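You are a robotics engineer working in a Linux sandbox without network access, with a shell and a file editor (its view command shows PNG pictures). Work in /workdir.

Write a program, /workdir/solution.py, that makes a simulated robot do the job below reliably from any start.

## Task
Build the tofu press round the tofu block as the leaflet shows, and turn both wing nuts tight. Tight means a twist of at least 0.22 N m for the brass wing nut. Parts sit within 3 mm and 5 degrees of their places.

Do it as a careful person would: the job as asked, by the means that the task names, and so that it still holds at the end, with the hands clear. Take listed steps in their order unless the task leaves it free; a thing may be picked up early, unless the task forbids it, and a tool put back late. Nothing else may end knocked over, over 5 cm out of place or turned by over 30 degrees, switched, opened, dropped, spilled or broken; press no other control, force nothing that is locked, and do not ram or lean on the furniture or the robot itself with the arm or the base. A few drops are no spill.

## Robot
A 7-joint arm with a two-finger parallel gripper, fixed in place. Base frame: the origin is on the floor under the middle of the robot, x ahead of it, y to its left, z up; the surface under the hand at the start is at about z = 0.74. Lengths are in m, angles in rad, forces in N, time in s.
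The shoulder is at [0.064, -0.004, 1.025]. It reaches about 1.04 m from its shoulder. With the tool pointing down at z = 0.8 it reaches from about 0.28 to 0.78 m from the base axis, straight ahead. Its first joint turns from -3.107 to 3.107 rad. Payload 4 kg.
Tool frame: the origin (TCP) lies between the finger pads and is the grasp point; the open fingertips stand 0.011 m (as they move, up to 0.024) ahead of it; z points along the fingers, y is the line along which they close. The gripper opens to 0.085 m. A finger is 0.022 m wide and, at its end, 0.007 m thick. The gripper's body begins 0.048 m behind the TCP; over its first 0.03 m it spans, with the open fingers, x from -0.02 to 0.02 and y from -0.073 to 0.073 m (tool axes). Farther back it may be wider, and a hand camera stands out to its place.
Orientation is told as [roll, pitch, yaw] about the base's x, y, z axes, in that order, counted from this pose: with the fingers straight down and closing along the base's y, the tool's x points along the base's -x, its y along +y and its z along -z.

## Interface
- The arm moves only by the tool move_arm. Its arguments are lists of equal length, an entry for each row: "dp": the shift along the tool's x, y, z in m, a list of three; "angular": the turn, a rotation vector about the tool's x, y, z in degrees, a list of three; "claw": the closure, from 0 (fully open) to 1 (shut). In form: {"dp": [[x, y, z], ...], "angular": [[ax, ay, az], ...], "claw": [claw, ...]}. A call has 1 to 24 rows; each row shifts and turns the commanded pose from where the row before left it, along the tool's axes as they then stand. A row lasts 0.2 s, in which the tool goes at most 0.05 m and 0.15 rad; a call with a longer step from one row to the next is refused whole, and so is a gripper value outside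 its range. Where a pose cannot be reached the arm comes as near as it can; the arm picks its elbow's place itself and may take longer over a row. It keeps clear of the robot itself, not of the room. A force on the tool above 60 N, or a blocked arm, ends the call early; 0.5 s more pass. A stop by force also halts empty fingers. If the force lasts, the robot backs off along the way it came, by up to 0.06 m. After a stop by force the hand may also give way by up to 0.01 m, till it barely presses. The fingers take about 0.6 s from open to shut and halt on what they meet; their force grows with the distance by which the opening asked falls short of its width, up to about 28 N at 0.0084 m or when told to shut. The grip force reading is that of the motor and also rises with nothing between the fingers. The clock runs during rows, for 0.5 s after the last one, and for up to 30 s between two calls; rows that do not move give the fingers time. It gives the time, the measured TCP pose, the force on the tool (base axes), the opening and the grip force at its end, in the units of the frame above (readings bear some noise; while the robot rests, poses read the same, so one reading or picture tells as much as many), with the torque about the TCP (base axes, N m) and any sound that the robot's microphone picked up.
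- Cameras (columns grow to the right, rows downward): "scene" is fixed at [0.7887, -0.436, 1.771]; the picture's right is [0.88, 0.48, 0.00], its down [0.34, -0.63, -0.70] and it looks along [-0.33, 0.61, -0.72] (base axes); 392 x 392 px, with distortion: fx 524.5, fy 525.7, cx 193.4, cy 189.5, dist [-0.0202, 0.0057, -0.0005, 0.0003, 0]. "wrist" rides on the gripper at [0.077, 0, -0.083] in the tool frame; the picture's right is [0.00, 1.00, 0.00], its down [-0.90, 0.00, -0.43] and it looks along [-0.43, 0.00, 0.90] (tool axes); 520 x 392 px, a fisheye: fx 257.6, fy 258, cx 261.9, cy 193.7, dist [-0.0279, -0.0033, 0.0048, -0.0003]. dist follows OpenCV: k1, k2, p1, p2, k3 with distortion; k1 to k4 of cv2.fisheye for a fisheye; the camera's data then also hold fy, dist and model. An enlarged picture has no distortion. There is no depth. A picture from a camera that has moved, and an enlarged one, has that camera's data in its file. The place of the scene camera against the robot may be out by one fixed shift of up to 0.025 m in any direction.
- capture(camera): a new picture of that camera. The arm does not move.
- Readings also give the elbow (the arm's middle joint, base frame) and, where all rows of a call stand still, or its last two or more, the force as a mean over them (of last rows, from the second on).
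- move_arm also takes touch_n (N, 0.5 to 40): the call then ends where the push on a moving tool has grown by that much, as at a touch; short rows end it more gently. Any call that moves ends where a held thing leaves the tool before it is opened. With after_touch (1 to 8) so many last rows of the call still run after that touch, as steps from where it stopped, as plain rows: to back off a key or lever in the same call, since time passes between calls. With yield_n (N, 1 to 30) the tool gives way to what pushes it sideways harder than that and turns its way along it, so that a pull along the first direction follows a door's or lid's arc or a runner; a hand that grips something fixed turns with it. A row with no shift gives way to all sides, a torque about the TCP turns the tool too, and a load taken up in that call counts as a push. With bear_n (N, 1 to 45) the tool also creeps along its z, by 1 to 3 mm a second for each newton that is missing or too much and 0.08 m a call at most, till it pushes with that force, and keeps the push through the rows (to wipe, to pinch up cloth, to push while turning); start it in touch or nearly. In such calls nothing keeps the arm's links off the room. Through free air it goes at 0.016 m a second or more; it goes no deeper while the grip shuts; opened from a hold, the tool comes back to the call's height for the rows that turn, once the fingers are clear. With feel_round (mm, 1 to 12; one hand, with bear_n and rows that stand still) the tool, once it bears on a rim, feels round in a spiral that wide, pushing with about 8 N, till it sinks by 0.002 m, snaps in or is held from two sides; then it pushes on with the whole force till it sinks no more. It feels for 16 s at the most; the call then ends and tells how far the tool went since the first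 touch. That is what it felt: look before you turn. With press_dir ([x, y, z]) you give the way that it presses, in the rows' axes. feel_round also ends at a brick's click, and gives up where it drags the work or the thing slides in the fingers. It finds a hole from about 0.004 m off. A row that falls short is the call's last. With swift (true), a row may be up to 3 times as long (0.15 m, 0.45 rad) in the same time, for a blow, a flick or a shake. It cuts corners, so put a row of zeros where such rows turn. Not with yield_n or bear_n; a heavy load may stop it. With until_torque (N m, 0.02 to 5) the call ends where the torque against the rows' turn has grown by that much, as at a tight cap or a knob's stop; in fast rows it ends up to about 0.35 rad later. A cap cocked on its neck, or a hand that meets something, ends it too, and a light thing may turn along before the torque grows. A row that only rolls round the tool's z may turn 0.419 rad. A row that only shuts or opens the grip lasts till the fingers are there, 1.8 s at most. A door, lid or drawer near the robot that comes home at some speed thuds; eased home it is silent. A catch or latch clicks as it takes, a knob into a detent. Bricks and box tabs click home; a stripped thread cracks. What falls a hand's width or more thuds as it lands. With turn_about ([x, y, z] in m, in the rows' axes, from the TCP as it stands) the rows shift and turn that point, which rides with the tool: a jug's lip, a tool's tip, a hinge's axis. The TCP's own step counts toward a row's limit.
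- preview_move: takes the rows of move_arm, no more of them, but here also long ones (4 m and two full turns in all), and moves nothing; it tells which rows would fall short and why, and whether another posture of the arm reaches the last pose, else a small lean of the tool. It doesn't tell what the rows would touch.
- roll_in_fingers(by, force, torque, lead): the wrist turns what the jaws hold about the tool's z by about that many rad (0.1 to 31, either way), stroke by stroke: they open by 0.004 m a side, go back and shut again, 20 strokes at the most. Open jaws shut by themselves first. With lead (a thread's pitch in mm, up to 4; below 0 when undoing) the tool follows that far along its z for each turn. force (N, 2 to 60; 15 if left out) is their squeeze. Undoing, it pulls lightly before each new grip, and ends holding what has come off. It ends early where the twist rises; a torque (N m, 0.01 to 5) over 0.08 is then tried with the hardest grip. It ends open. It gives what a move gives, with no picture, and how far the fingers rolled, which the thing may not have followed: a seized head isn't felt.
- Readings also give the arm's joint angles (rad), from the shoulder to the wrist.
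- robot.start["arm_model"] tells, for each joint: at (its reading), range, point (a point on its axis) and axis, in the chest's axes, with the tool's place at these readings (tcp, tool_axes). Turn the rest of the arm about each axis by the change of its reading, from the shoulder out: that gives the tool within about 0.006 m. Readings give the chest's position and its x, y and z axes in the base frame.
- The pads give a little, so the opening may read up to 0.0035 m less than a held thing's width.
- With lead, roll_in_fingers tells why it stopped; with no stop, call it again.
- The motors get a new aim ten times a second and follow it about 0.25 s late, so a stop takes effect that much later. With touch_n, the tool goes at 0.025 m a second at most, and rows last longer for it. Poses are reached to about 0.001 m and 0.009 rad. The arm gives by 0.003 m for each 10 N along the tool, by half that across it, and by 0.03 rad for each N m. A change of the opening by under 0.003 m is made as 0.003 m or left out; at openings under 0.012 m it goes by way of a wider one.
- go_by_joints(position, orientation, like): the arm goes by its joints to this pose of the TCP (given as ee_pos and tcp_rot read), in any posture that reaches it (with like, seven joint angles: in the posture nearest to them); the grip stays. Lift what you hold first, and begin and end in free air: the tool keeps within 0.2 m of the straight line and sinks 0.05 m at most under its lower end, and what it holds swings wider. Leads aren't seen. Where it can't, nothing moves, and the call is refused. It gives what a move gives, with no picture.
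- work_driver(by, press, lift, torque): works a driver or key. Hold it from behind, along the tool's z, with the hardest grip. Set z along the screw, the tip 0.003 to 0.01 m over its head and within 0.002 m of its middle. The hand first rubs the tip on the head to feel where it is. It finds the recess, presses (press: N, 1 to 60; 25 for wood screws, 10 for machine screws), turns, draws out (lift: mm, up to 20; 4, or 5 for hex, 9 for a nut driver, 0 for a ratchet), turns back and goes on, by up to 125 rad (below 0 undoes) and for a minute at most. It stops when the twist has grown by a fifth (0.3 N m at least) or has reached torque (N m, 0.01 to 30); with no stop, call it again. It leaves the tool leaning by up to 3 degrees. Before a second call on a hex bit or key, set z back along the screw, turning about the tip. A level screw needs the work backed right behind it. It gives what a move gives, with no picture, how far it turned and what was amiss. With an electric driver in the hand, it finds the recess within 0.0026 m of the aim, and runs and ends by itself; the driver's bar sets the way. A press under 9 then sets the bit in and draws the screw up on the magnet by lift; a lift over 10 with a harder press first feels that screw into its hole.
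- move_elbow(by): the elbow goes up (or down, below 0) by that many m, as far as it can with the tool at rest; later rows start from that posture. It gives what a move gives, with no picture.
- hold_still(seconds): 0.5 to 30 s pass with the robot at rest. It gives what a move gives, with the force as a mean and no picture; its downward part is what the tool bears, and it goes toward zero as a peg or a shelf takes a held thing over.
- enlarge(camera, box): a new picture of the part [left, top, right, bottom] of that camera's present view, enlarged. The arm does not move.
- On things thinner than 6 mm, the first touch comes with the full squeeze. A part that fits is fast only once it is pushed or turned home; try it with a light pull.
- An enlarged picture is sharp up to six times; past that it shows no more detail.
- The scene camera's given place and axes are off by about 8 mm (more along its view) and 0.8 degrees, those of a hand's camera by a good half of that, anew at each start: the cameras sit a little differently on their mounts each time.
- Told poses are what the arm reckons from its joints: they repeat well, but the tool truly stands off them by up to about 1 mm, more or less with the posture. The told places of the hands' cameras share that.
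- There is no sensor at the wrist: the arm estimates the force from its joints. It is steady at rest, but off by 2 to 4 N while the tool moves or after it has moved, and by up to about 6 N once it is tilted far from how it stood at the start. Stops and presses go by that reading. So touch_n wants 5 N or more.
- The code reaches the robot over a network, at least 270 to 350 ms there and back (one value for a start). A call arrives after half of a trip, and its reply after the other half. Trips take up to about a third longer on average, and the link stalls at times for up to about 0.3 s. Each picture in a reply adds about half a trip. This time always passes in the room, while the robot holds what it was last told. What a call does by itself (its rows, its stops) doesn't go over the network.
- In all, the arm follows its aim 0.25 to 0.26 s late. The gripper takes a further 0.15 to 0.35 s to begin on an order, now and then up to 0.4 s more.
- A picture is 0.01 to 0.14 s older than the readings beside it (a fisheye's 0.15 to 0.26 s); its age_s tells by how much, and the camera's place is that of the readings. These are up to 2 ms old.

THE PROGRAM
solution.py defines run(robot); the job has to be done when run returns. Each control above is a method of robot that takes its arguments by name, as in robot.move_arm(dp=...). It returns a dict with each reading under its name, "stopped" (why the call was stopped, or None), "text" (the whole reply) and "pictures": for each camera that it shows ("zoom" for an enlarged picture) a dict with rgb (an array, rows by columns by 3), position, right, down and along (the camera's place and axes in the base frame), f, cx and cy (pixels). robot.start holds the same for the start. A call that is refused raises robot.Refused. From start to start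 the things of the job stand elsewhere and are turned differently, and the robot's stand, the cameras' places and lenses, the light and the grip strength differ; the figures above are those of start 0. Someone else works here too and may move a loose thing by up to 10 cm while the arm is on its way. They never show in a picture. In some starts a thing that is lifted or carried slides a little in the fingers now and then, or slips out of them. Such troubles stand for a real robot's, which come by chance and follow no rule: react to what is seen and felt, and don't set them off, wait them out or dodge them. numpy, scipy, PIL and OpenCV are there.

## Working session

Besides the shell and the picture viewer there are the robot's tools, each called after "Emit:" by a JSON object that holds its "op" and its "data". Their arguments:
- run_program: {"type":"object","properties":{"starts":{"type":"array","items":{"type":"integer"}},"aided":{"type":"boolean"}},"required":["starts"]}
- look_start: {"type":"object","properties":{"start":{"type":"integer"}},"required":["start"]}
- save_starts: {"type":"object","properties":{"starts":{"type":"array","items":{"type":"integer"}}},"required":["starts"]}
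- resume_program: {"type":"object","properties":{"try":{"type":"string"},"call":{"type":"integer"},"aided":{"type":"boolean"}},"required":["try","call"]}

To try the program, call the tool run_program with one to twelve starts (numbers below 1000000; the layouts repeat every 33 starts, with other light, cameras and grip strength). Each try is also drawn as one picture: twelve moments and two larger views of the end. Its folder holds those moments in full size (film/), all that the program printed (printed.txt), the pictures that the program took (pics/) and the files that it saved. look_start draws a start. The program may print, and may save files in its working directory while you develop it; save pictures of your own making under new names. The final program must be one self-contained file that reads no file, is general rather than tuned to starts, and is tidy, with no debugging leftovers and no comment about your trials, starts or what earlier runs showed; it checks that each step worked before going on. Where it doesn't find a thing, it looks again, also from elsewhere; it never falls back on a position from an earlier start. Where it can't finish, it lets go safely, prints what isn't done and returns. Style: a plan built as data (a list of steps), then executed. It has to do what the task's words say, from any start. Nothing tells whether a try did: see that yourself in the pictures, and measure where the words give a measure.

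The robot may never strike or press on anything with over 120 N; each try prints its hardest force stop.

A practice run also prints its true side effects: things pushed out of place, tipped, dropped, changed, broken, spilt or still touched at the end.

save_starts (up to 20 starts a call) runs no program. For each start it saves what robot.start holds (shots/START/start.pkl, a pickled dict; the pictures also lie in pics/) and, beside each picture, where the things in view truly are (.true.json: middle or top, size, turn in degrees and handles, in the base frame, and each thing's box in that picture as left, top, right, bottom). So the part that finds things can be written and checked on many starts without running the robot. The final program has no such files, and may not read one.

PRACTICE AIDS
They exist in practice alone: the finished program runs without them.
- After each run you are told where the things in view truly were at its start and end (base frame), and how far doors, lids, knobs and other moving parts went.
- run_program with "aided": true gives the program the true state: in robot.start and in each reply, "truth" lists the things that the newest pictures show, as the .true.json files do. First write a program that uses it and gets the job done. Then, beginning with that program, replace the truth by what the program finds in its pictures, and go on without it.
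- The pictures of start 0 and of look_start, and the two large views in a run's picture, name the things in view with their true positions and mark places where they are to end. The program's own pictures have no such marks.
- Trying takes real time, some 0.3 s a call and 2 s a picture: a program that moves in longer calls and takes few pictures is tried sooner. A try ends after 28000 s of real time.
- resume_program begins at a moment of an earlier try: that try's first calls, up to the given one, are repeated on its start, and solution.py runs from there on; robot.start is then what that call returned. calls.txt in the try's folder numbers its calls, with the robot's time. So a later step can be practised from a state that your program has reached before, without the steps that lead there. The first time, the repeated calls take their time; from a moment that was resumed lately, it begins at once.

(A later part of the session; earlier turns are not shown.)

Emit:
{"op": "run_program", "data": {"starts": [2,17], "aided": true}}

```text
start 2: the program ran to its end; ended at 364 s after 123 calls; force stops 0; side effects: none; picture: runs/010_start2/film.png
truly, at the start (base frame, m): steel press bed middle [0.417, 0.099, 0.805], turned 116.0 degrees; slatted drain board middle [0.601, 0.104, 0.747], turned -107.0 degrees; firm tofu block middle [0.411, -0.133, 0.765], turned -120.0 degrees; long side board middle [0.57, 0.385, 0.78], turned -124.0 degrees; long side board middle [0.612, 0.357, 0.78], turned -124.0 degrees; short end board middle [0.487, 0.441, 0.776], turned -124.0 degrees; short end board middle [0.529, 0.413, 0.776], turned -124.0 degrees; press lid middle [0.357, -0.296, 0.755], turned -29.0 degrees; dark cross bar middle [0.591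, -0.147, 0.747], turned 80.0 degrees; brass wing nut middle [0.348, 0.27, 0.749], turned -104.0 degrees; brass wing nut middle [0.301, 0.436, 0.749], turned 60.0 degrees; blue tofu dish middle [0.411, -0.133, 0.745], turned -117.0 degrees; leaflet middle [0.794, 0.058, 0.873], turned -91.0 degrees; board rack middle [0.549, 0.399, 0.749], turned -124.0 degrees
truly, at the end (base frame, m): steel press bed middle [0.417, 0.099, 0.805], turned 116.0 degrees; slatted drain board middle [0.601, 0.104, 0.747], turned -107.0 degrees; firm tofu block middle [0.411, -0.133, 0.765], turned -120.0 degrees; long side board middle [0.57, 0.385, 0.78], turned -124.0 degrees; long side board middle [0.612, 0.357, 0.78], turned -124.0 degrees; short end board middle [0.487, 0.441, 0.776], turned -124.0 degrees; short end board middle [0.529, 0.413, 0.776], turned -124.0 degrees; press lid middle [0.357, -0.296, 0.755], turned -29.0 degrees; dark cross bar middle [0.591, -0.147, 0.747], turned 80.0 degrees; brass wing nut middle [0.348, 0.27, 0.749], turned -104.0 degrees; brass wing nut middle [0.301, 0.436, 0.749], turned 60.0 degrees; leaflet middle [0.794, 0.058, 0.873], turned -91.0 degrees; blue tofu dish middle [0.411, -0.133, 0.745], turned -117.0 degrees; board rack middle [0.549, 0.399, 0.749], turned -124.0 degrees

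start 17: the program ran to its end; ended at 351 s after 118 calls; force stops 0; side effects: none; picture: runs/010_start17/film.png
truly, at the start (base frame, m): steel press bed middle [0.515, 0.165, 0.805], turned 27.0 degrees; slatted drain board middle [0.62, -0.012, 0.747], turned -132.0 degrees; firm tofu block middle [0.448, -0.145, 0.765], turned -94.0 degrees; long side board middle [0.521, 0.364, 0.78], turned -88.0 degrees; long side board middle [0.571, 0.365, 0.78], turned -88.0 degrees; short end board middle [0.421, 0.361, 0.776], turned -88.0 degrees; short end board middle [0.471, 0.362, 0.776], turned -88.0 degrees; press lid middle [0.45, -0.314, 0.755], turned 163.0 degrees; dark cross bar middle [0.644, -0.21, 0.747], turned 78.0 degrees; brass wing nut middle [0.3, 0.309, 0.749], turned 147.0 degrees; brass wing nut middle [0.625, 0.36, 0.749], turned 105.0 degrees; board rack middle [0.496, 0.363, 0.749], turned -88.0 degrees
truly, at the end (base frame, m): steel press bed middle [0.515, 0.165, 0.805], turned 27.0 degrees; slatted drain board middle [0.62, -0.012, 0.747], turned -132.0 degrees; firm tofu block middle [0.448, -0.145, 0.765], turned -94.0 degrees; long side board middle [0.521, 0.364, 0.78], turned -88.0 degrees; long side board middle [0.571, 0.365, 0.78], turned -88.0 degrees; short end board middle [0.421, 0.361, 0.776], turned -88.0 degrees; short end board middle [0.471, 0.362, 0.776], turned -88.0 degrees; press lid middle [0.45, -0.314, 0.755], turned 163.0 degrees; dark cross bar middle [0.644, -0.21, 0.747], turned 78.0 degrees; brass wing nut middle [0.3, 0.309, 0.749], turned 147.0 degrees; brass wing nut middle [0.625, 0.36, 0.749], turned 105.0 degrees; blue tofu dish middle [0.448, -0.145, 0.745], turned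 -91.0 degrees; board rack middle [0.496, 0.363, 0.749], turned -88.0 degrees; leaflet middle [0.845, 0.086, 0.873], turned -90.0 degrees
```

```bash
cd /workdir; D=$(ls -d runs/*start2 | tail -1); echo $D; cut -c1-170 $D/note.txt | awk 'NR<8 || NR%4==0 || /settle/';  grep settle $(ls -d runs/*start17 | tail -1)/note.txt
```

```text
runs/010_start2
[60.2, 0.0, 1024.6] 420.75 314.27 309.5
True [0.19, 0.11, 0.0, 1.93, -0.0, 1.11, -2.52] [0.18, 0.11, -0.01, 1.93, 0.0, 1.11, -2.52]
go [0.54, 0.18, 0.0, 1.86, 0.33, 1.12, -1.72] [0.35, 0.19, -0.22, 1.86, 0.38, 1.13, -1.76] [0.5, -0.18, -0.37, 0.07, -0.11, 0.16] None
go [0.27, 0.1, 0.0, 1.93, -0.0, 0.91, 0.0] [0.01, 0.11, -0.27, 1.92, 0.03, 0.91, -0.03] [0.16, -0.85, 0.56, -0.32, 0.17, -0.39] None
go [0.51, 0.3, 0.0, 1.7, 0.09, 1.19, 1.02] [0.15, 0.34, -0.49, 1.7, 0.26, 1.21, 0.85] [-0.35, 0.26, 0.27, 0.52, 0.17, 0.01] None
go [0.16, 0.4, 0.0, 1.55, -0.12, 1.47, 2.74] [-0.35, 0.52, -0.8, 1.53, 0.17, 1.47, 2.41] [0.02, 0.66, 0.11, 0.28, -0.17, -0.54] None
go [0.1, -0.04, 0.0, 1.78, -0.0, 1.4, -2.43] [-0.03, -0.04, -0.12, 1.78, -0.01, 1.4, -2.42] [0.27, 0.42, -0.51, -0.0, 0.29, -0.12] None
go [0.5, 0.11, 0.0, 1.61, 0.3, 1.41, -1.57] [0.2, 0.13, -0.33, 1.6, 0.34, 1.43, -1.6] [0.6, 1.08, 0.23, 0.18, 0.06, 0.54] None
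go [-0.83, 0.36, 0.0, 1.91, -0.0, 0.87, -2.55] [-0.44, 0.38, 0.52, 1.92, -0.24, 0.9, -2.3] [-0.58, 0.48, 0.98, 0.11, 0.0, -0.11] None
go [-0.89, 0.61, 0.0, 1.5, -0.13, 1.3, 2.76] [-1.32, 0.74, -0.75, 1.49, 0.3, 1.33, 2.36] [0.19, 1.36, 0.35, 0.24, 0.06, -0.04] None
go [0.33, 0.76, 0.0, 1.22, 0.1, 1.2, 1.13] [0.06, 0.83, -0.55, 1.21, 0.51, 1.28, 0.86] [0.84, 0.69, -0.35, -0.1, 0.29, 0.15] None
go [-0.27, 0.55, 0.0, 1.47, -0.0, 0.92, 0.0] [-0.41, 0.57, -0.22, 1.47, 0.16, 0.92, -0.12] [0.35, -0.46, -0.02, 0.21, 0.06, 0.08] None
go [1.02, 0.41, 0.0, 1.99, 0.43, 0.79, -1.88] [1.0, 0.41, -0.03, 1.99, 0.45, 0.8, -1.91] [0.21, -0.85, 0.03, 0.05, -0.52, 0.01] None
go [0.6, 0.75, 0.0, 1.01, -0.0, 1.39, -2.56] [0.7, 0.74, 0.22, 1.02, -0.15, 1.39, -2.47] [-0.5, 0.58, 0.16, -0.11, 0.11, -0.3] None
skip
go [-0.15, 0.37, 0.0, 1.81, 0.1, 1.01, 1.03] [-0.26, 0.38, -0.15, 1.8, 0.17, 1.02, 0.96] [0.36, -0.74, -0.3, -0.01, 0.06, -0.13] None
settle [[0.32, -0.58, -0.04], [0.02, 0.52, 0.36], [-0.06, -0.21, -0.33], [0.11, -0.06, -0.27], [-0.09, 0.24, 0.24]]
settle [[0.13, 0.09, 0.29], [-0.27, -0.28, -0.17], [0.22, -0.18, 0.0], [-0.09, 0.08, 0.0]]
settle [[0.27, 0.52, 0.02], [-0.37, 0.03, 0.02], [0.28, -0.24, -0.1], [-0.2, 0.17, 0.02], [-0.31, -0.11, 0.02]]
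settle [[0.42, 0.2, 0.08], [-0.09, -0.24, -0.27], [0.31, -0.08, 0.19], [-0.78, 0.17, -0.09], [-0.18, -0.2, -0.09]]
settle [[0.53, 0.02, 0.21], [-0.08, -0.36, -0.19], [0.32, -0.22, 0.21], [-0.53, 0.82, -0.14], [0.59, -0.34, -0.02]]
settle [[-0.45, 0.07, 0.19], [0.49, 0.18, 0.07], [-0.39, -0.51, 0.07], [0.08, 0.48, -0.21], [0.11, -0.64, -0.04]]
settle [[-0.45, -0.37, 0.07], [0.41, 0.14, -0.04], [-0.09, 0.24, 0.07], [-0.21, -0.04, 0.07], [-0.22, 0.19, -0.04]]
settle [[-0.05, -0.05, 0.0]]
settle [[-0.18, -0.05, -0.21], [0.73, 0.33, 0.02], [-0.32, -0.64, 0.07], [-0.12, 0.35, 0.3], [-0.13, -0.18, -0.38]]
settle [[0.57, 0.03, 0.19], [0.06, -0.41, -0.21], [-0.45, 0.68, 0.02], [-0.12, -0.32, 0.02], [0.36, 0.55, 0.08]]
settle [[-0.58, -0.25, -0.25], [0.77, -0.2, 0.09], [-0.26, -0.28, 0.26], [0.19, 0.49, 0.09], [-0.59, -0.03, -0.25]]
settle [[0.31, 0.04, 0.07], [-0.35, -0.42, 0.13], [-0.19, 0.39, -0.1], [0.08, 0.26, -0.04], [0.19, -0.45, -0.04]]
```

```bash
cd /workdir && ls -la . src dev runs && wc -l src/*.py dev/*.py && cat src/a_geom.py
```

```text
.:
total 72
drwxr-xr-x 10 agent agent  4096 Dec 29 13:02 .
drwxr-xr-x 22 root  root   4096 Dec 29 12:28 ..
drwxr-xr-x  2 agent agent  4096 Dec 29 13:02 __pycache__
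drwxr-xr-x  2 agent agent  4096 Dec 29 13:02 dev
drwxr-xr-x  2 agent agent  4096 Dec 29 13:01 out
drwxr-xr-x  2 agent agent  4096 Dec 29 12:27 pics
drwxr-xr-x 15 agent agent  4096 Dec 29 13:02 runs
drwxr-xr-x 35 agent agent  4096 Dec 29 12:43 shots
-rw-r--r--  1 agent agent 29533 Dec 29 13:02 solution.py
drwxr-xr-x  2 agent agent  4096 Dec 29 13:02 src
drwxr-xr-x  3 agent agent  4096 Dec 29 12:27 start0

dev:
total 56
drwxr-xr-x  2 agent agent 4096 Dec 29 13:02 .
drwxr-xr-x 10 agent agent 4096 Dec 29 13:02 ..
-rw-r--r--  1 agent agent 2832 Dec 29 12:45 base.py
-rwxr-xr-x  1 agent agent  168 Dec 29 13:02 build.sh
-rw-r--r--  1 agent agent 1537 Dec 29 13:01 dbg.py
-rw-r--r--  1 agent agent  802 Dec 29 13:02 harness.py
-rw-r--r--  1 agent agent 1092 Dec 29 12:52 m2.py
-rw-r--r--  1 agent agent 4412 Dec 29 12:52 meas.py
-rw-r--r--  1 agent agent  515 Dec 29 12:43 mos.py
-rw-r--r--  1 agent agent  617 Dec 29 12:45 sheet.py
-rw-r--r--  1 agent agent 1829 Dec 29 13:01 t1.py
-rw-r--r--  1 agent agent  746 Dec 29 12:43 tab.py
-rw-r--r--  1 agent agent 2328 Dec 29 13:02 x1.py

runs:
total 60
drwxr-xr-x 15 agent agent 4096 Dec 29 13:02 .
drwxr-xr-x 10 agent agent 4096 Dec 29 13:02 ..
drwxr-xr-x  3 agent agent 4096 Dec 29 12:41 002_start1
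drwxr-xr-x  4 agent agent 4096 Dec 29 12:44 004_start2
drwxr-xr-x  4 agent agent 4096 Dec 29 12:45 005_start2
drwxr-xr-x  4 agent agent 4096 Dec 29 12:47 006_start2
drwxr-xr-x  4 agent agent 4096 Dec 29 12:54 007_start7
drwxr-xr-x  4 agent agent 4096 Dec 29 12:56 008_start7
drwxr-xr-x  4 agent agent 4096 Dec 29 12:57 009_start2
drwxr-xr-x  4 agent agent 4096 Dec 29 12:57 009_start3
drwxr-xr-x  4 agent agent 4096 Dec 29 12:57 009_start4
drwxr-xr-x  4 agent agent 4096 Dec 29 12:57 009_start6
drwxr-xr-x  4 agent agent 4096 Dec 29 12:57 009_start7
drwxr-xr-x  4 agent agent 4096 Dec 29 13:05 010_start17
drwxr-xr-x  4 agent agent 4096 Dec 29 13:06 010_start2

src:
total 40
drwxr-xr-x  2 agent agent  4096 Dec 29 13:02 .
drwxr-xr-x 10 agent agent  4096 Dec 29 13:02 ..
-rw-r--r--  1 agent agent  8906 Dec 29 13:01 a_geom.py
-rw-r--r--  1 agent agent 10729 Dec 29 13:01 b_vision.py
-rw-r--r--  1 agent agent  6768 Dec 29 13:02 d_arm.py
  231 src/a_geom.py
  226 src/b_vision.py
  143 src/d_arm.py
   55 dev/base.py
   29 dev/dbg.py
   20 dev/harness.py
   17 dev/m2.py
   69 dev/meas.py
   11 dev/mos.py
   11 dev/sheet.py
   24 dev/t1.py
    8 dev/tab.py
   40 dev/x1.py
  884 total
"""Builds the tofu press as its leaflet shows and turns both wing nuts tight.

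Parts are found by colour, then measured by fitting the edges of their shapes to the hand
camera's pictures. The job is the list PLAN at the end of this file; each step is checked.
"""
import itertools
from dataclasses import dataclass

import cv2
import numpy as np
from scipy import ndimage
from scipy.spatial.transform import Rotation

MM = 1e-3
DEG = np.pi / 180
TABLE_Z = 0.74


# ---------------------------------------------------------------- poses

def pose(shift=(0, 0, 0), turn=(0, 0, 0)):
    """A 4x4 pose from a shift and a rotation vector."""
    T = np.eye(4)
    T[:3, :3] = Rotation.from_rotvec(turn).as_matrix()
    T[:3, 3] = shift
    return T


def shift(x=0.0, y=0.0, z=0.0):
    return pose((x, y, z))


def turn(x=0.0, y=0.0, z=0.0):
    return pose(turn=(x, y, z))


def inv(T):
    out = np.eye(4)
    out[:3, :3] = T[:3, :3].T
    out[:3, 3] = -T[:3, :3].T @ T[:3, 3]
    return out


def apply(T, points):
    return np.asarray(points, float) @ T[:3, :3].T + T[:3, 3]


def twist(T):
    """Shift and rotation vector of a pose, as six numbers."""
    return np.r_[T[:3, 3], Rotation.from_matrix(T[:3, :3]).as_rotvec()]


def norm(v):
    return np.linalg.norm(v, axis=-1)


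def unit(v):
    return v / (norm(v)[..., None] + 1e-12)


def wrap(angle):
    return (angle + np.pi) % (2 * np.pi) - np.pi


def heading(T):
    return np.arctan2(T[1, 0], T[0, 0])


def on_table(x, y, yaw):
    return pose((x, y, TABLE_Z), (0, 0, yaw))


def lifted(T, height):
    return shift(z=height) @ T


DOWN = turn(y=np.pi)
HALF_TURN = turn(z=np.pi)


# ---------------------------------------------------------------- shapes

class Prism:
    """A convex outline drawn out along one axis; a round one shows no edges along its side."""

    def __init__(self, outline, low, high, axis=2, smooth=False):
        outline = np.array(outline, float) * MM
        across = np.eye(3)[[k for k in range(3) if k != axis]]
        along = np.eye(3)[axis]
        ring = outline @ across
        following = np.roll(ring, -1, axis=0)
        sides = unit(np.cross(following - ring, along))
        sides *= np.sign(((ring - ring.mean(0)) * sides).sum(1))[:, None]
        low, high = along * low * MM, along * high * MM
        self.normals = np.vstack([sides, along, -along])
        self.offsets = np.r_[(sides * ring).sum(1), high @ along, -low @ along]
        self.corners = np.vstack([ring + low, ring + high])
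        self.edges = []
        for i in range(len(ring)):
            self.edges += [(ring[i] + high, following[i] + high, sides[i], along, False),
                           (ring[i] + low, following[i] + low, sides[i], -along, False),
                           (ring[i] + low, ring[i] + high, sides[i], sides[i - 1], smooth)]

    def distance(self, points):
        """A lower bound of the distance from the surface, below zero inside."""
        return (points @ self.normals.T - self.offsets).max(-1)

    def hides(self, eye, points):
        room = self.offsets - self.normals @ eye
        rate = (points - eye) @ self.normals.T
        reach = room / np.where(abs(rate) < 1e-12, 1e-12, rate)
        enter = np.where(rate < 0, reach, 0).max(1)
        leave = np.where(rate >= 0, reach, 1).min(1)
        return np.maximum(enter, 0) < np.minimum(leave, 1)


def box(x0, x1, y0, y1, z0, z1):
    return Prism([(x0, y0), (x1, y0), (x1, y1), (x0, y1)], z0, z1)


def circle(x, y, radius, count=32):
    angles = np.arange(count) * 2 * np.pi / count
    return np.c_[x + radius * np.cos(angles), y + radius * np.sin(angles)]


def rod(x, radius, z0, z1):
    return Prism(circle(x, 0, radius), z0, z1, smooth=True)


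class Shape:
    """A union of prisms, given in mm, with points sampled along its outer edges.

    The origin is in the middle of the underside. `holes` are (x, radius, z) of the rims of
    bores, and `bevel` is the radius by which the edges are rounded off.
    """

    def __init__(self, prisms, holes=(), spacing=3.0, bevel=0.5):
        self.prisms, self.spacing, self.bevel = prisms, spacing * MM, bevel * MM
        corners = np.vstack([p.corners for p in prisms])
        self.low, self.high = corners.min(0), corners.max(0)
        self.middle, self.size = (self.low + self.high) / 2, self.high - self.low
        self.corners = np.array(list(itertools.product(*zip(self.low, self.high))))
        rows = self._samples([edge for p in prisms for edge in p.edges])
        points, first, second = rows[:, :3], rows[:, 6:9], rows[:, 9:12]
        outer = np.ones(len(rows), bool)
        for probe in (first - second, second - first, first + second):
            outer &= self.distance(points + 0.1 * MM * unit(probe)) > 0
        rims = []
        for x, radius, z in holes:
            ring = np.c_[circle(x, 0, radius, 16), np.full(16, z)] * MM
            face = np.array([0, 0, np.sign(z * MM - self.high[2] / 4)])
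            rims += [(a, b, face, unit(ring.mean(0) - (a + b) / 2), False)
                     for a, b in zip(ring, np.roll(ring, -1, axis=0))]
        rows = np.vstack([rows[outer]] + ([self._samples(rims)] if rims else []))
        self.points, self.tangents, self.first, self.second = np.split(rows[:, :12], 4, axis=1)
        self.smooth, self.lengths = rows[:, 12] > 0, rows[:, 13]

    def _samples(self, edges):
        rows = []
        for a, b, first, second, smooth in edges:
            length = norm(b - a)
            count = max(1, round(length / self.spacing))
            for t in (np.arange(count) + 0.5) / count:
                rows.append(np.r_[a + t * (b - a), (b - a) / length, first, second, smooth, length / count])
        return np.array(rows)

    def distance(self, points):
        return np.min([p.distance(points) for p in self.prisms], axis=0)

    def hides(self, eye, points):
        return np.any([p.hides(eye, points) for p in self.prisms], axis=0)


def mirrored(make):
    return [make(-1), make(1)]


def notched_board(half, notch, solid, prongs):
    """A board with two notches 13 mm wide; `solid` and `prongs` are spans of height."""
    return Shape([box(-half, half, -6, 6, *solid), box(6.5 - notch, notch - 6.5, -6, 6, *prongs)]
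                 + mirrored(lambda s: box(s * (notch + 6.5), s * half, -6, 6, *prongs)))


BED_TOP, GROOVE_FLOOR, RECESS_FLOOR, SHOULDER, STUD_TOP, STUD_X = 20, 12, 17, 104, 131, 88
WING = [(8.5, 2), (16.5, 6), (23, 16), (21, 24), (14.5, 23), (8.5, 12)]

BED = Shape(
    [box(-105, 105, -62, 62, 0, GROOVE_FLOOR), box(-46.5, 46.5, -26.5, 26.5, GROOVE_FLOOR, RECESS_FLOOR)]
    + mirrored(lambda s: box(-105, 105, s * 42.5, s * 62, GROOVE_FLOOR, BED_TOP))
    + mirrored(lambda s: box(s * 72.5, s * 105, -42.5, 42.5, GROOVE_FLOOR, BED_TOP))
    + mirrored(lambda s: box(s * 46.5, s * 72.5, -29.5, 29.5, GROOVE_FLOOR, BED_TOP))
    + mirrored(lambda s: box(-46.5, 46.5, s * 26.5, s * 29.5, GROOVE_FLOOR, BED_TOP))
    + mirrored(lambda s: rod(s * STUD_X, 8, BED_TOP, SHOULDER))
    + mirrored(lambda s: rod(s * STUD_X, 3.9, SHOULDER, STUD_TOP - 0.8)), bevel=0.3)
DRAIN = Shape([box(-46, 46, -26, 26, 0, 11)]
              + [box(x - 5, x + 5, -26, 26, 11, 14) for x in np.linspace(-41, 41, 7)])
TOFU = Shape([box(-44, 44, -26, 26, 0, 40)], bevel=2.0)
LONG = notched_board(72, 54, (0, 38), (38, 68))
SHORT = notched_board(54, 36, (30, 60), (0, 30))
LID = Shape([box(-46.5, 46.5, -28.5, 28.5, 0, 8), box(-61, 61, -11, 11, 8, 30)])
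BAR = Shape([box(-104, 104, -14, 14, 0, 14)], holes=[(s * STUD_X, 4.5, z) for s in (-1, 1) for z in (0, 14)])
NUT = Shape([rod(0, 9, 0, 12)] + mirrored(lambda s: Prism([(s * x, z) for x, z in WING], -2.5, 2.5, axis=1)),
            holes=[(0, 4, 0), (0, 4, 12)], spacing=1.5)
DISH = Shape([box(-75, 75, -55, 55, 0, 11)])
RACK = Shape([box(-65, 65, -94, 94, 0, 6)]
             + [box(-65, 65, y + s * 6.5, y + s * 13, 6, 18) for y in (-75, -25, 25, 75) for s in (-1, 1)])


def fingertip(opening):
    """How far the fingertips stand ahead of the TCP."""
    return np.sqrt(0.0571 ** 2 - (opening / 2 - 0.005) ** 2) * 0.94 - 0.0294


def hand_prisms(opening):
    """The fingers, their links and the gripper's body in the tool frame."""
    y, z = opening / 2 / MM, fingertip(opening) / MM
    pad = [(y - 0.3, z + 0.5), (y + 8.5, z + 0.5), (y + 15, z - 10), (y + 15, z - 42), (y - 0.3, z - 42)]
    link = [(y + 1, z - 38), (y + 31, z - 43), (y + 36, z - 52), (70, -62), (66, -90), (6, -90)]
    return ([box(-24, 24, -40, 40, -110, -46)]
            + mirrored(lambda s: Prism([(s * a, b) for a, b in pad], -12, 12, axis=0))
            + mirrored(lambda s: Prism([(s * a, b) for a, b in link], -21, 21, axis=0)))


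@dataclass(eq=False)
class Thing:
    """Something with a known shape; while it is held, its pose is in the tool frame."""
    name: str
    shape: Shape
    pose: np.ndarray = None
    held: bool = False
    placed: bool = False
```

```bash
cd /workdir && cat src/b_vision.py src/d_arm.py
```

```text
# ---------------------------------------------------------------- pictures and edge fitting

class Camera:
    """The hand camera: its lens, where it is said to sit, and the error found in that."""

    def __init__(self, picture, tool):
        self.lens = picture
        self.mount = inv(tool) @ told_pose(picture)
        self.error = np.eye(4)

    def at(self, tool):
        return tool @ self.mount @ self.error


def told_pose(picture):
    T = np.eye(4)
    axes = np.array([picture["right"], picture["down"], picture["along"]], float).T
    T[:3, :3] = Rotation.from_matrix(axes).as_matrix()
    T[:3, 3] = picture["position"]
    return T


def to_pixels(lens, points):
    """Pixels of points given in the camera's frame."""
    x, y, z = np.moveaxis(points, -1, 0)
    if lens.get("model") == "fisheye":
        radius = np.hypot(x, y) + 1e-12
        angle = np.minimum(np.arctan2(radius, z), 1.5)
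        scale = angle * np.polyval(np.r_[lens["dist"][::-1], 1], angle ** 2) / radius
    else:
        scale = 1 / np.maximum(z, 1e-4)
    return np.stack([lens["f"] * x * scale + lens["cx"], lens.get("fy", lens["f"]) * y * scale + lens["cy"]], -1)


def in_picture(lens, pixels, margin):
    height, width = lens["rgb"].shape[:2]
    inside = ((pixels >= margin) & (pixels <= np.array([width, height]) - 1 - margin)).all(-1)
    if lens.get("model") == "fisheye":
        inside &= norm(pixels - [lens["cx"], lens["cy"]]) < 0.5 * width - margin
    return inside


class View:
    """One picture of the hand camera, with the pose and the opening of the hand."""

    def __init__(self, picture, camera, opening):
        self.lens, self.camera = picture, camera
        self.tool = told_pose(picture) @ inv(camera.mount)
        self.hand = hand_prisms(opening)
        self.rgb = cv2.GaussianBlur(picture["rgb"].astype(np.float32), (0, 0), 0.6)
        self.tone = 40 * np.log(self.rgb + 40)

    @property
    def eye(self):
        return self.camera.at(self.tool)

    def world(self, thing):
        return self.tool @ thing.pose if thing.held else thing.pose

    def pixels(self, points):
        return to_pixels(self.lens, apply(inv(self.eye), points))

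    def sample(self, image, pixels):
        flat = pixels.reshape(len(pixels), -1, 2).astype(np.float32)
        values = cv2.remap(image, flat[..., 0], flat[..., 1], cv2.INTER_LINEAR, borderMode=cv2.BORDER_REPLICATE)
        return values.reshape(pixels.shape[:-1] + image.shape[2:])

    def sees(self, points, things=(), margin=4):
        """Which points are in the picture and hidden neither by the hand nor by the things."""
        eye = self.eye[:3, 3]
        seen = in_picture(self.lens, self.pixels(points), margin)
        solids = [(self.tool, prism) for prism in self.hand]
        solids += [(self.world(t), t.shape) for t in things if t.pose is not None]
        for T, solid in solids:
            back = inv(T)
            seen[seen] = ~solid.hides(apply(back, eye), apply(back, points[seen]))
        return seen


class Edges:
    """The visible edge points of a thing in a view, and the contrast across each of them."""
    STEP = 0.5

    def __init__(self, view, thing, things, reach):
        shape, T, eye = thing.shape, view.world(thing), view.eye
        sight = unit(apply(inv(T), eye[:3, 3]) - shape.points)
        a, b = (shape.first * sight).sum(1), (shape.second * sight).sum(1)
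        outline = a * b < 0
        corner = unit(shape.first + shape.second)
        grazing = unit(np.cross(shape.tangents, sight))
        grazing *= np.sign((grazing * corner).sum(1))[:, None]
        bevel = np.where(shape.smooth, 0, shape.bevel)[:, None]
        local = shape.points + bevel * (np.where(outline[:, None], grazing, corner) - np.sqrt(2) * corner)
        keep = np.where(shape.smooth, outline, np.maximum(a, b) > 0.02)
        keep &= abs((shape.tangents * sight).sum(1)) < 0.97
        keep[keep] = view.sees(apply(T, shape.points[keep] + 0.15 * MM * corner[keep]), things)
        self.view, self.thing, self.count = view, thing, int(keep.sum())
        if not self.count:
            return
        local, self.outline, self.lengths = local[keep], outline[keep], shape.lengths[keep]
        points = apply(T, local)
        self.at = view.pixels(points)
        slope = np.stack([(view.pixels(points + 1e-5 * axis) - self.at) / 1e-5 for axis in np.eye(3)], -1)
        along = unit(np.einsum("nij,nj->ni", slope, shape.tangents[keep] @ T[:3, :3].T))
        self.across = np.c_[-along[:, 1], along[:, 0]]
        push = np.einsum("ni,nij->nj", self.across, slope)
        self.scale = norm(push)
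        own, seen = push @ T[:3, :3], push @ eye[:3, :3]
        self.by_thing = np.c_[own, np.cross(local - shape.middle, own)]
        self.by_camera = -np.c_[seen, np.cross(apply(inv(eye), points), seen)]
        span = int(np.clip(reach * np.median(self.scale), 3, 70) / self.STEP)
        self.offsets = np.arange(-span, span + 1) * self.STEP
        steps = np.arange(-span - 2, span + 3) * self.STEP
        width = np.clip(self.lengths * self.scale / 2, 1, 5)[:, None, None, None]
        grid = (self.at[:, None, None] + steps[None, :, None, None] * self.across[:, None, None]
                + np.linspace(-1, 1, 5)[None, None, :, None] * width * along[:, None, None])
        profile = view.sample(view.tone, grid).mean(2)
        self.contrast = norm(profile[:, 4:] - profile[:, :-4])

    def peaks(self, reach):
        """For each point the offset in pixels of the likeliest edge nearby, and its contrast."""
        c = self.contrast
        near = np.exp(-0.5 * (self.offsets[1:-1] / np.maximum(reach * self.scale, 1.5)[:, None] / 0.6) ** 2)
        crest = (c[:, 1:-1] >= c[:, :-2]) & (c[:, 1:-1] > c[:, 2:])
        rows, best = np.arange(len(c)), np.argmax(crest * np.sqrt(c[:, 1:-1]) * near, axis=1) + 1
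        left, top, right = c[rows, best - 1], c[rows, best], c[rows, best + 1]
        fine = np.clip(0.5 * (left - right) / np.minimum(left - 2 * top + right, -1e-6), -0.5, 0.5)
        return self.offsets[best] + fine * self.STEP, top * crest[rows, best - 1]

    def support(self, moves):
        """How much contrast lies under the edges after each of these small moves of the thing."""
        strength = self.contrast / (self.contrast + 6)
        strength = (strength - strength.mean(1, keepdims=True)) * self.lengths[:, None]
        index = np.rint((moves @ self.by_thing.T - self.offsets[0]) / self.STEP).astype(int)
        return strength[np.arange(self.count), np.clip(index, 0, len(self.offsets) - 1)].sum(1)


def nudge(thing, move):
    """Moves a thing by a small twist about its middle, in its own axes."""
    middle = pose(thing.shape.middle)
    thing.pose = thing.pose @ middle @ pose(move[:3], move[3:]) @ inv(middle)


def visible_edges(views, thing, things, reach):
    edges = [Edges(view, thing, things, reach) for view in views]
    return [e for e in edges if e.count]


def sweep(views, thing, things, directions):
    """Tries a grid of moves along the given twists (each at full range) and takes the best."""
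    directions = np.array(directions, float)
    reach = norm(directions[:, :3]).max() + norm(directions[:, 3:]).max() * norm(thing.shape.size) / 3
    edges = visible_edges(views, thing, things, 1.3 * reach)
    if not edges:
        return
    steps = np.linspace(-1, 1, 17)
    moves = np.array(list(itertools.product(steps, repeat=len(directions)))) @ directions
    for e in edges:
        blur = reach / 16 * np.median(e.scale) / e.STEP
        e.contrast = ndimage.maximum_filter1d(e.contrast, 2 * int(blur / 2) + 1, axis=1)
    nudge(thing, moves[np.argmax(sum(e.support(moves) for e in edges))])


def fit(views, free, things, camera_sigma=None, reaches=(2, 1.2, 0.8, 0.6, 0.5)):
    """Refines poses so that the things' edges lie on those in the pictures.

    `free` maps each thing to how far it may be off, as six sigmas in its own axes. With
    `camera_sigma` the camera's error is refined too. Returns, for each thing, the share of its
    visible outline that was found and the length of that outline.
    """
    sigmas = np.concatenate(list(free.values()) + ([camera_sigma] if camera_sigma is not None else []))
    moved = np.zeros(len(sigmas))
    for reach in np.array(reaches) * MM:
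        rows, misses, weights, noises, found = [], [], [], [], {}
        for k, thing in enumerate(free):
            hit = total = 0.0
            for e in visible_edges(views, thing, things, 1.5 * reach):
                miss, contrast = e.peaks(reach)
                noise = np.hypot(0.3, 0.12 * MM * e.scale)
                row = np.zeros((e.count, len(sigmas)))
                row[:, 6 * k:6 * k + 6] = e.by_thing
                if camera_sigma is not None:
                    row[:, -6:] = e.by_camera
                trust = contrast ** 2 / (contrast ** 2 + 16) * np.where(e.outline, 1, 0.5)
                rows.append(row)
                misses.append(miss)
                weights.append(trust * e.lengths / (15 * MM) / noise ** 2)
                noises.append(np.maximum(1.5 * noise, 0.3 * reach * e.scale))
                hit += e.lengths[e.outline & (contrast > 2) & (abs(miss) < 3 * noise)].sum()
                total += e.lengths[e.outline].sum()
            found[thing] = (hit / max(total, 1e-9), total)
        if not rows:
            break
        rows, misses, weights, noises = map(np.concatenate, (rows, misses, weights, noises))
        step = np.zeros(len(sigmas))
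        for _ in range(8):
            w = weights / (1 + ((misses - rows @ step) / noises) ** 2) ** 2
            step = np.linalg.solve(rows.T @ (rows * w[:, None]) + np.diag(sigmas ** -2.0),
                                   rows.T @ (w * misses) - moved / sigmas ** 2)
        moved += step
        for k, thing in enumerate(free):
            nudge(thing, step[6 * k:6 * k + 6])
        if camera_sigma is not None:
            views[0].camera.error = views[0].camera.error @ pose(step[-6:-3], step[-3:])
    return found


def sigmas(x, y, z, roll, pitch, yaw):
    """Six uncertainties, given in mm and degrees."""
    return np.r_[np.array([x, y, z]) * MM, np.array([roll, pitch, yaw]) * DEG]


def in_own_axes(thing, sigma):
    """Uncertainties given in level axes, sorted into those of a thing that may lie on its side."""
    up = int(np.argmax(abs(thing.pose[2, :3])))
    order = np.roll(np.arange(3), up - 2)
    return np.r_[sigma[:3][order], sigma[3:][order]]


def level_moves(thing, distance, angle):
    """Twists in a thing's own axes that slide and turn it on the table."""
    x, y, z = thing.pose[:3, :3]
    zero = np.zeros(3)
    return [np.r_[x * distance, zero], np.r_[y * distance, zero], np.r_[zero, z * angle]]


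# ---------------------------------------------------------------- the arm

class Trouble(Exception):
    """Something did not go as it should; the step may be tried again."""


class Kinematics:
    """The arm with its elbow up, as two links and a ball wrist."""

    def __init__(self, start):
        model = start["arm_model"]
        points, axes = np.array(model["point"]), np.array(model["axis"])
        self.limits = np.array(model["range"])
        self.shoulder = np.array(start["chest position"]) + [*points[0, :2], points[1, 2]]
        self.upper = abs((points[3] - points[1]) @ axes[2])
        self.fore = abs((points[5] - points[3]) @ axes[4])
        self.hand = abs((np.array(model["tcp"]) - points[5]) @ axes[6])
        self.near, self.far = self.span(self.limits[3, 1] - 0.06), self.span(0.3)

    def span(self, elbow):
        return np.sqrt(self.upper ** 2 + self.fore ** 2 + 2 * self.upper * self.fore * np.cos(elbow))

    def wrist(self, tool):
        return tool[:3, 3] - self.hand * tool[:3, 2] - self.shoulder

    def joints(self, tool):
        """The joint angles for a tool pose, or None if it is out of reach."""
        wrist = self.wrist(tool)
        span = norm(wrist)
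        if not self.near - 1e-6 <= span <= self.far + 1e-6:
            return None
        elbow = np.arccos((span ** 2 - self.upper ** 2 - self.fore ** 2) / (2 * self.upper * self.fore))
        swing = np.arctan2(wrist[1], wrist[0])
        lean = np.arccos(wrist[2] / span) - np.arcsin(self.fore * np.sin(elbow) / span)
        R = (inv(turn(z=swing) @ turn(y=lean + elbow)) @ tool @ HALF_TURN)[:3, :3]
        q = np.array([swing, lean, 0, elbow, -np.arctan2(R[1, 2], R[0, 2]), np.arccos(np.clip(R[2, 2], -1, 1)),
                      -np.arctan2(R[2, 1], -R[2, 0])])
        free = (q > self.limits[:, 0] + 0.05) & (q < self.limits[:, 1] - 0.05)
        return q if free.all() and abs(q[4]) < 1.9 and abs(q[6]) < self.limits[6, 1] - 0.15 else None

    def tool(self, q):
        elbow = pose(self.shoulder) @ turn(z=q[0]) @ turn(y=q[1]) @ shift(z=self.upper) @ turn(y=q[3])
        return (elbow @ shift(z=self.fore) @ turn(z=-q[4]) @ turn(y=q[5]) @ turn(z=np.pi - q[6])
                @ shift(z=self.hand))

    def within_reach(self, tool, radius=np.inf):
        """The pose, moved level towards or away from the shoulder as far as the arm needs."""
        wrist = self.wrist(tool)
        out = norm(wrist[:2])
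        least, most = (np.sqrt(max(span ** 2 - wrist[2] ** 2, 0.02)) for span in (self.near, self.far))
        wanted = np.clip(min(out, radius), least, most)
        return shift(*(wrist[:2] / out * (wanted - out))) @ tool


def between(a, b, count):
    """Poses on the straight way from a to b, without a itself."""
    move = twist(inv(a) @ b)
    return [a @ pose(move[:3] * t, move[3:] * t) for t in np.arange(1, count + 1) / count]


def row_count(a, b, step, angle):
    move = twist(inv(a) @ b)
    return max(1, int(np.ceil(max(norm(move[:3]) / step, norm(move[3:]) / angle))))


class Arm:
    """Moves and readings. The robot rounds rows to 1 mm and half a degree, so they are sent so."""
    GRAIN = np.r_[np.full(3, MM), np.full(3, 0.5 * DEG)]
    WIDEST = 0.0853

    def __init__(self, robot):
        self.robot, self.kin, self.claw = robot, Kinematics(robot.start), 0.0
        self.read(robot.start)

    def read(self, reply):
        self.tool = pose(reply["ee_pos"], Rotation.from_euler("xyz", reply["tcp_rot"]).as_rotvec()) @ DOWN
        self.opening, self.angles = reply["opening"], np.array(reply["joint angles"])
        self.force = np.array(reply.get("mean force", reply["wrist_force"]))
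        self.torque = np.array(reply["wrist_torque"])
        self.stopped, self.text = reply["stopped"], reply["text"]

    def send(self, rows, **options):
        """Runs rows given as twists; False if they were stopped early."""
        rows = np.rint(np.array(rows) / self.GRAIN) * self.GRAIN
        for part in np.array_split(rows, -(-len(rows) // 24)):
            self.read(self.robot.move_arm(dp=np.round(part[:, :3], 6).tolist(),
                                          angular=np.round(part[:, 3:] / DEG, 3).tolist(),
                                          claw=[self.claw] * len(part), **options))
            if self.stopped:
                return False
        return True

    def rows_through(self, poses, step, angle):
        rows, last, aimed = [], self.tool, self.tool
        for goal in poses:
            for T in between(last, goal, row_count(last, goal, step, angle)):
                rows.append(np.rint(twist(inv(aimed) @ T) / self.GRAIN) * self.GRAIN)
                aimed = aimed @ pose(rows[-1][:3], rows[-1][3:])
            last = goal
        return rows

    def follow(self, poses, step=0.03, angle=7 * DEG, **options):
        return self.send(self.rows_through(poses, step, angle), **options)

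    def rest(self, seconds=0.5):
        self.read(self.robot.hold_still(seconds=seconds))

    def grip(self, opening):
        self.claw = float(np.clip(1 - opening / self.WIDEST, 0, 1))
        self.send([np.zeros(6)])

    def take_posture(self, goal):
        """Goes to a pose in free air by the joints, ending with the elbow up."""
        try:
            self.read(self.robot.go_by_joints(
                position=goal[:3, 3].tolist(), like=self.kin.joints(goal).tolist(),
                orientation=Rotation.from_matrix((goal @ DOWN)[:3, :3]).as_euler("xyz").tolist()))
        except self.robot.Refused:
            return False
        return True

    def settle(self, goal, tolerance=0.15 * MM, yaw_tolerance=0.08 * DEG, rise=12, tries=6):
        """Brings an upright tool to a pose more finely than the rows' rounding.

        It rises while leaning a little and comes down straight, which shifts it by a fraction
        of a millimetre; two leans and their undoing turn it by a fraction of a degree.
        """
        for _ in range(tries):
            miss = twist(inv(self.tool) @ goal)
            if norm(miss[:2]) < tolerance and abs(miss[5]) < yaw_tolerance and abs(miss[2]) < MM:
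                return True
            whole = np.rint(miss / self.GRAIN) * self.GRAIN
            rest = miss - whole
            up, lean = np.r_[0, 0, -rise * MM, 0, 0, 0], np.r_[0, 0, 0, rest[1], -rest[0], 0] / (rise * MM)
            rows = [up, whole + lean, up, -lean]
            if abs(rest[5]) > yaw_tolerance / 2:
                first, second = np.r_[0, 0, 0, 4 * DEG, 0, 0], np.r_[0, 0, 0, 0, rest[5] / (4 * DEG), 0]
                rows += [first, second, -first, -second]
            if not self.send(rows + [0 * up] * 2 + [-up] + [-up / 3] * 3 + [0 * up]):
                raise Trouble("the arm was stopped while lining up")
        return False
```

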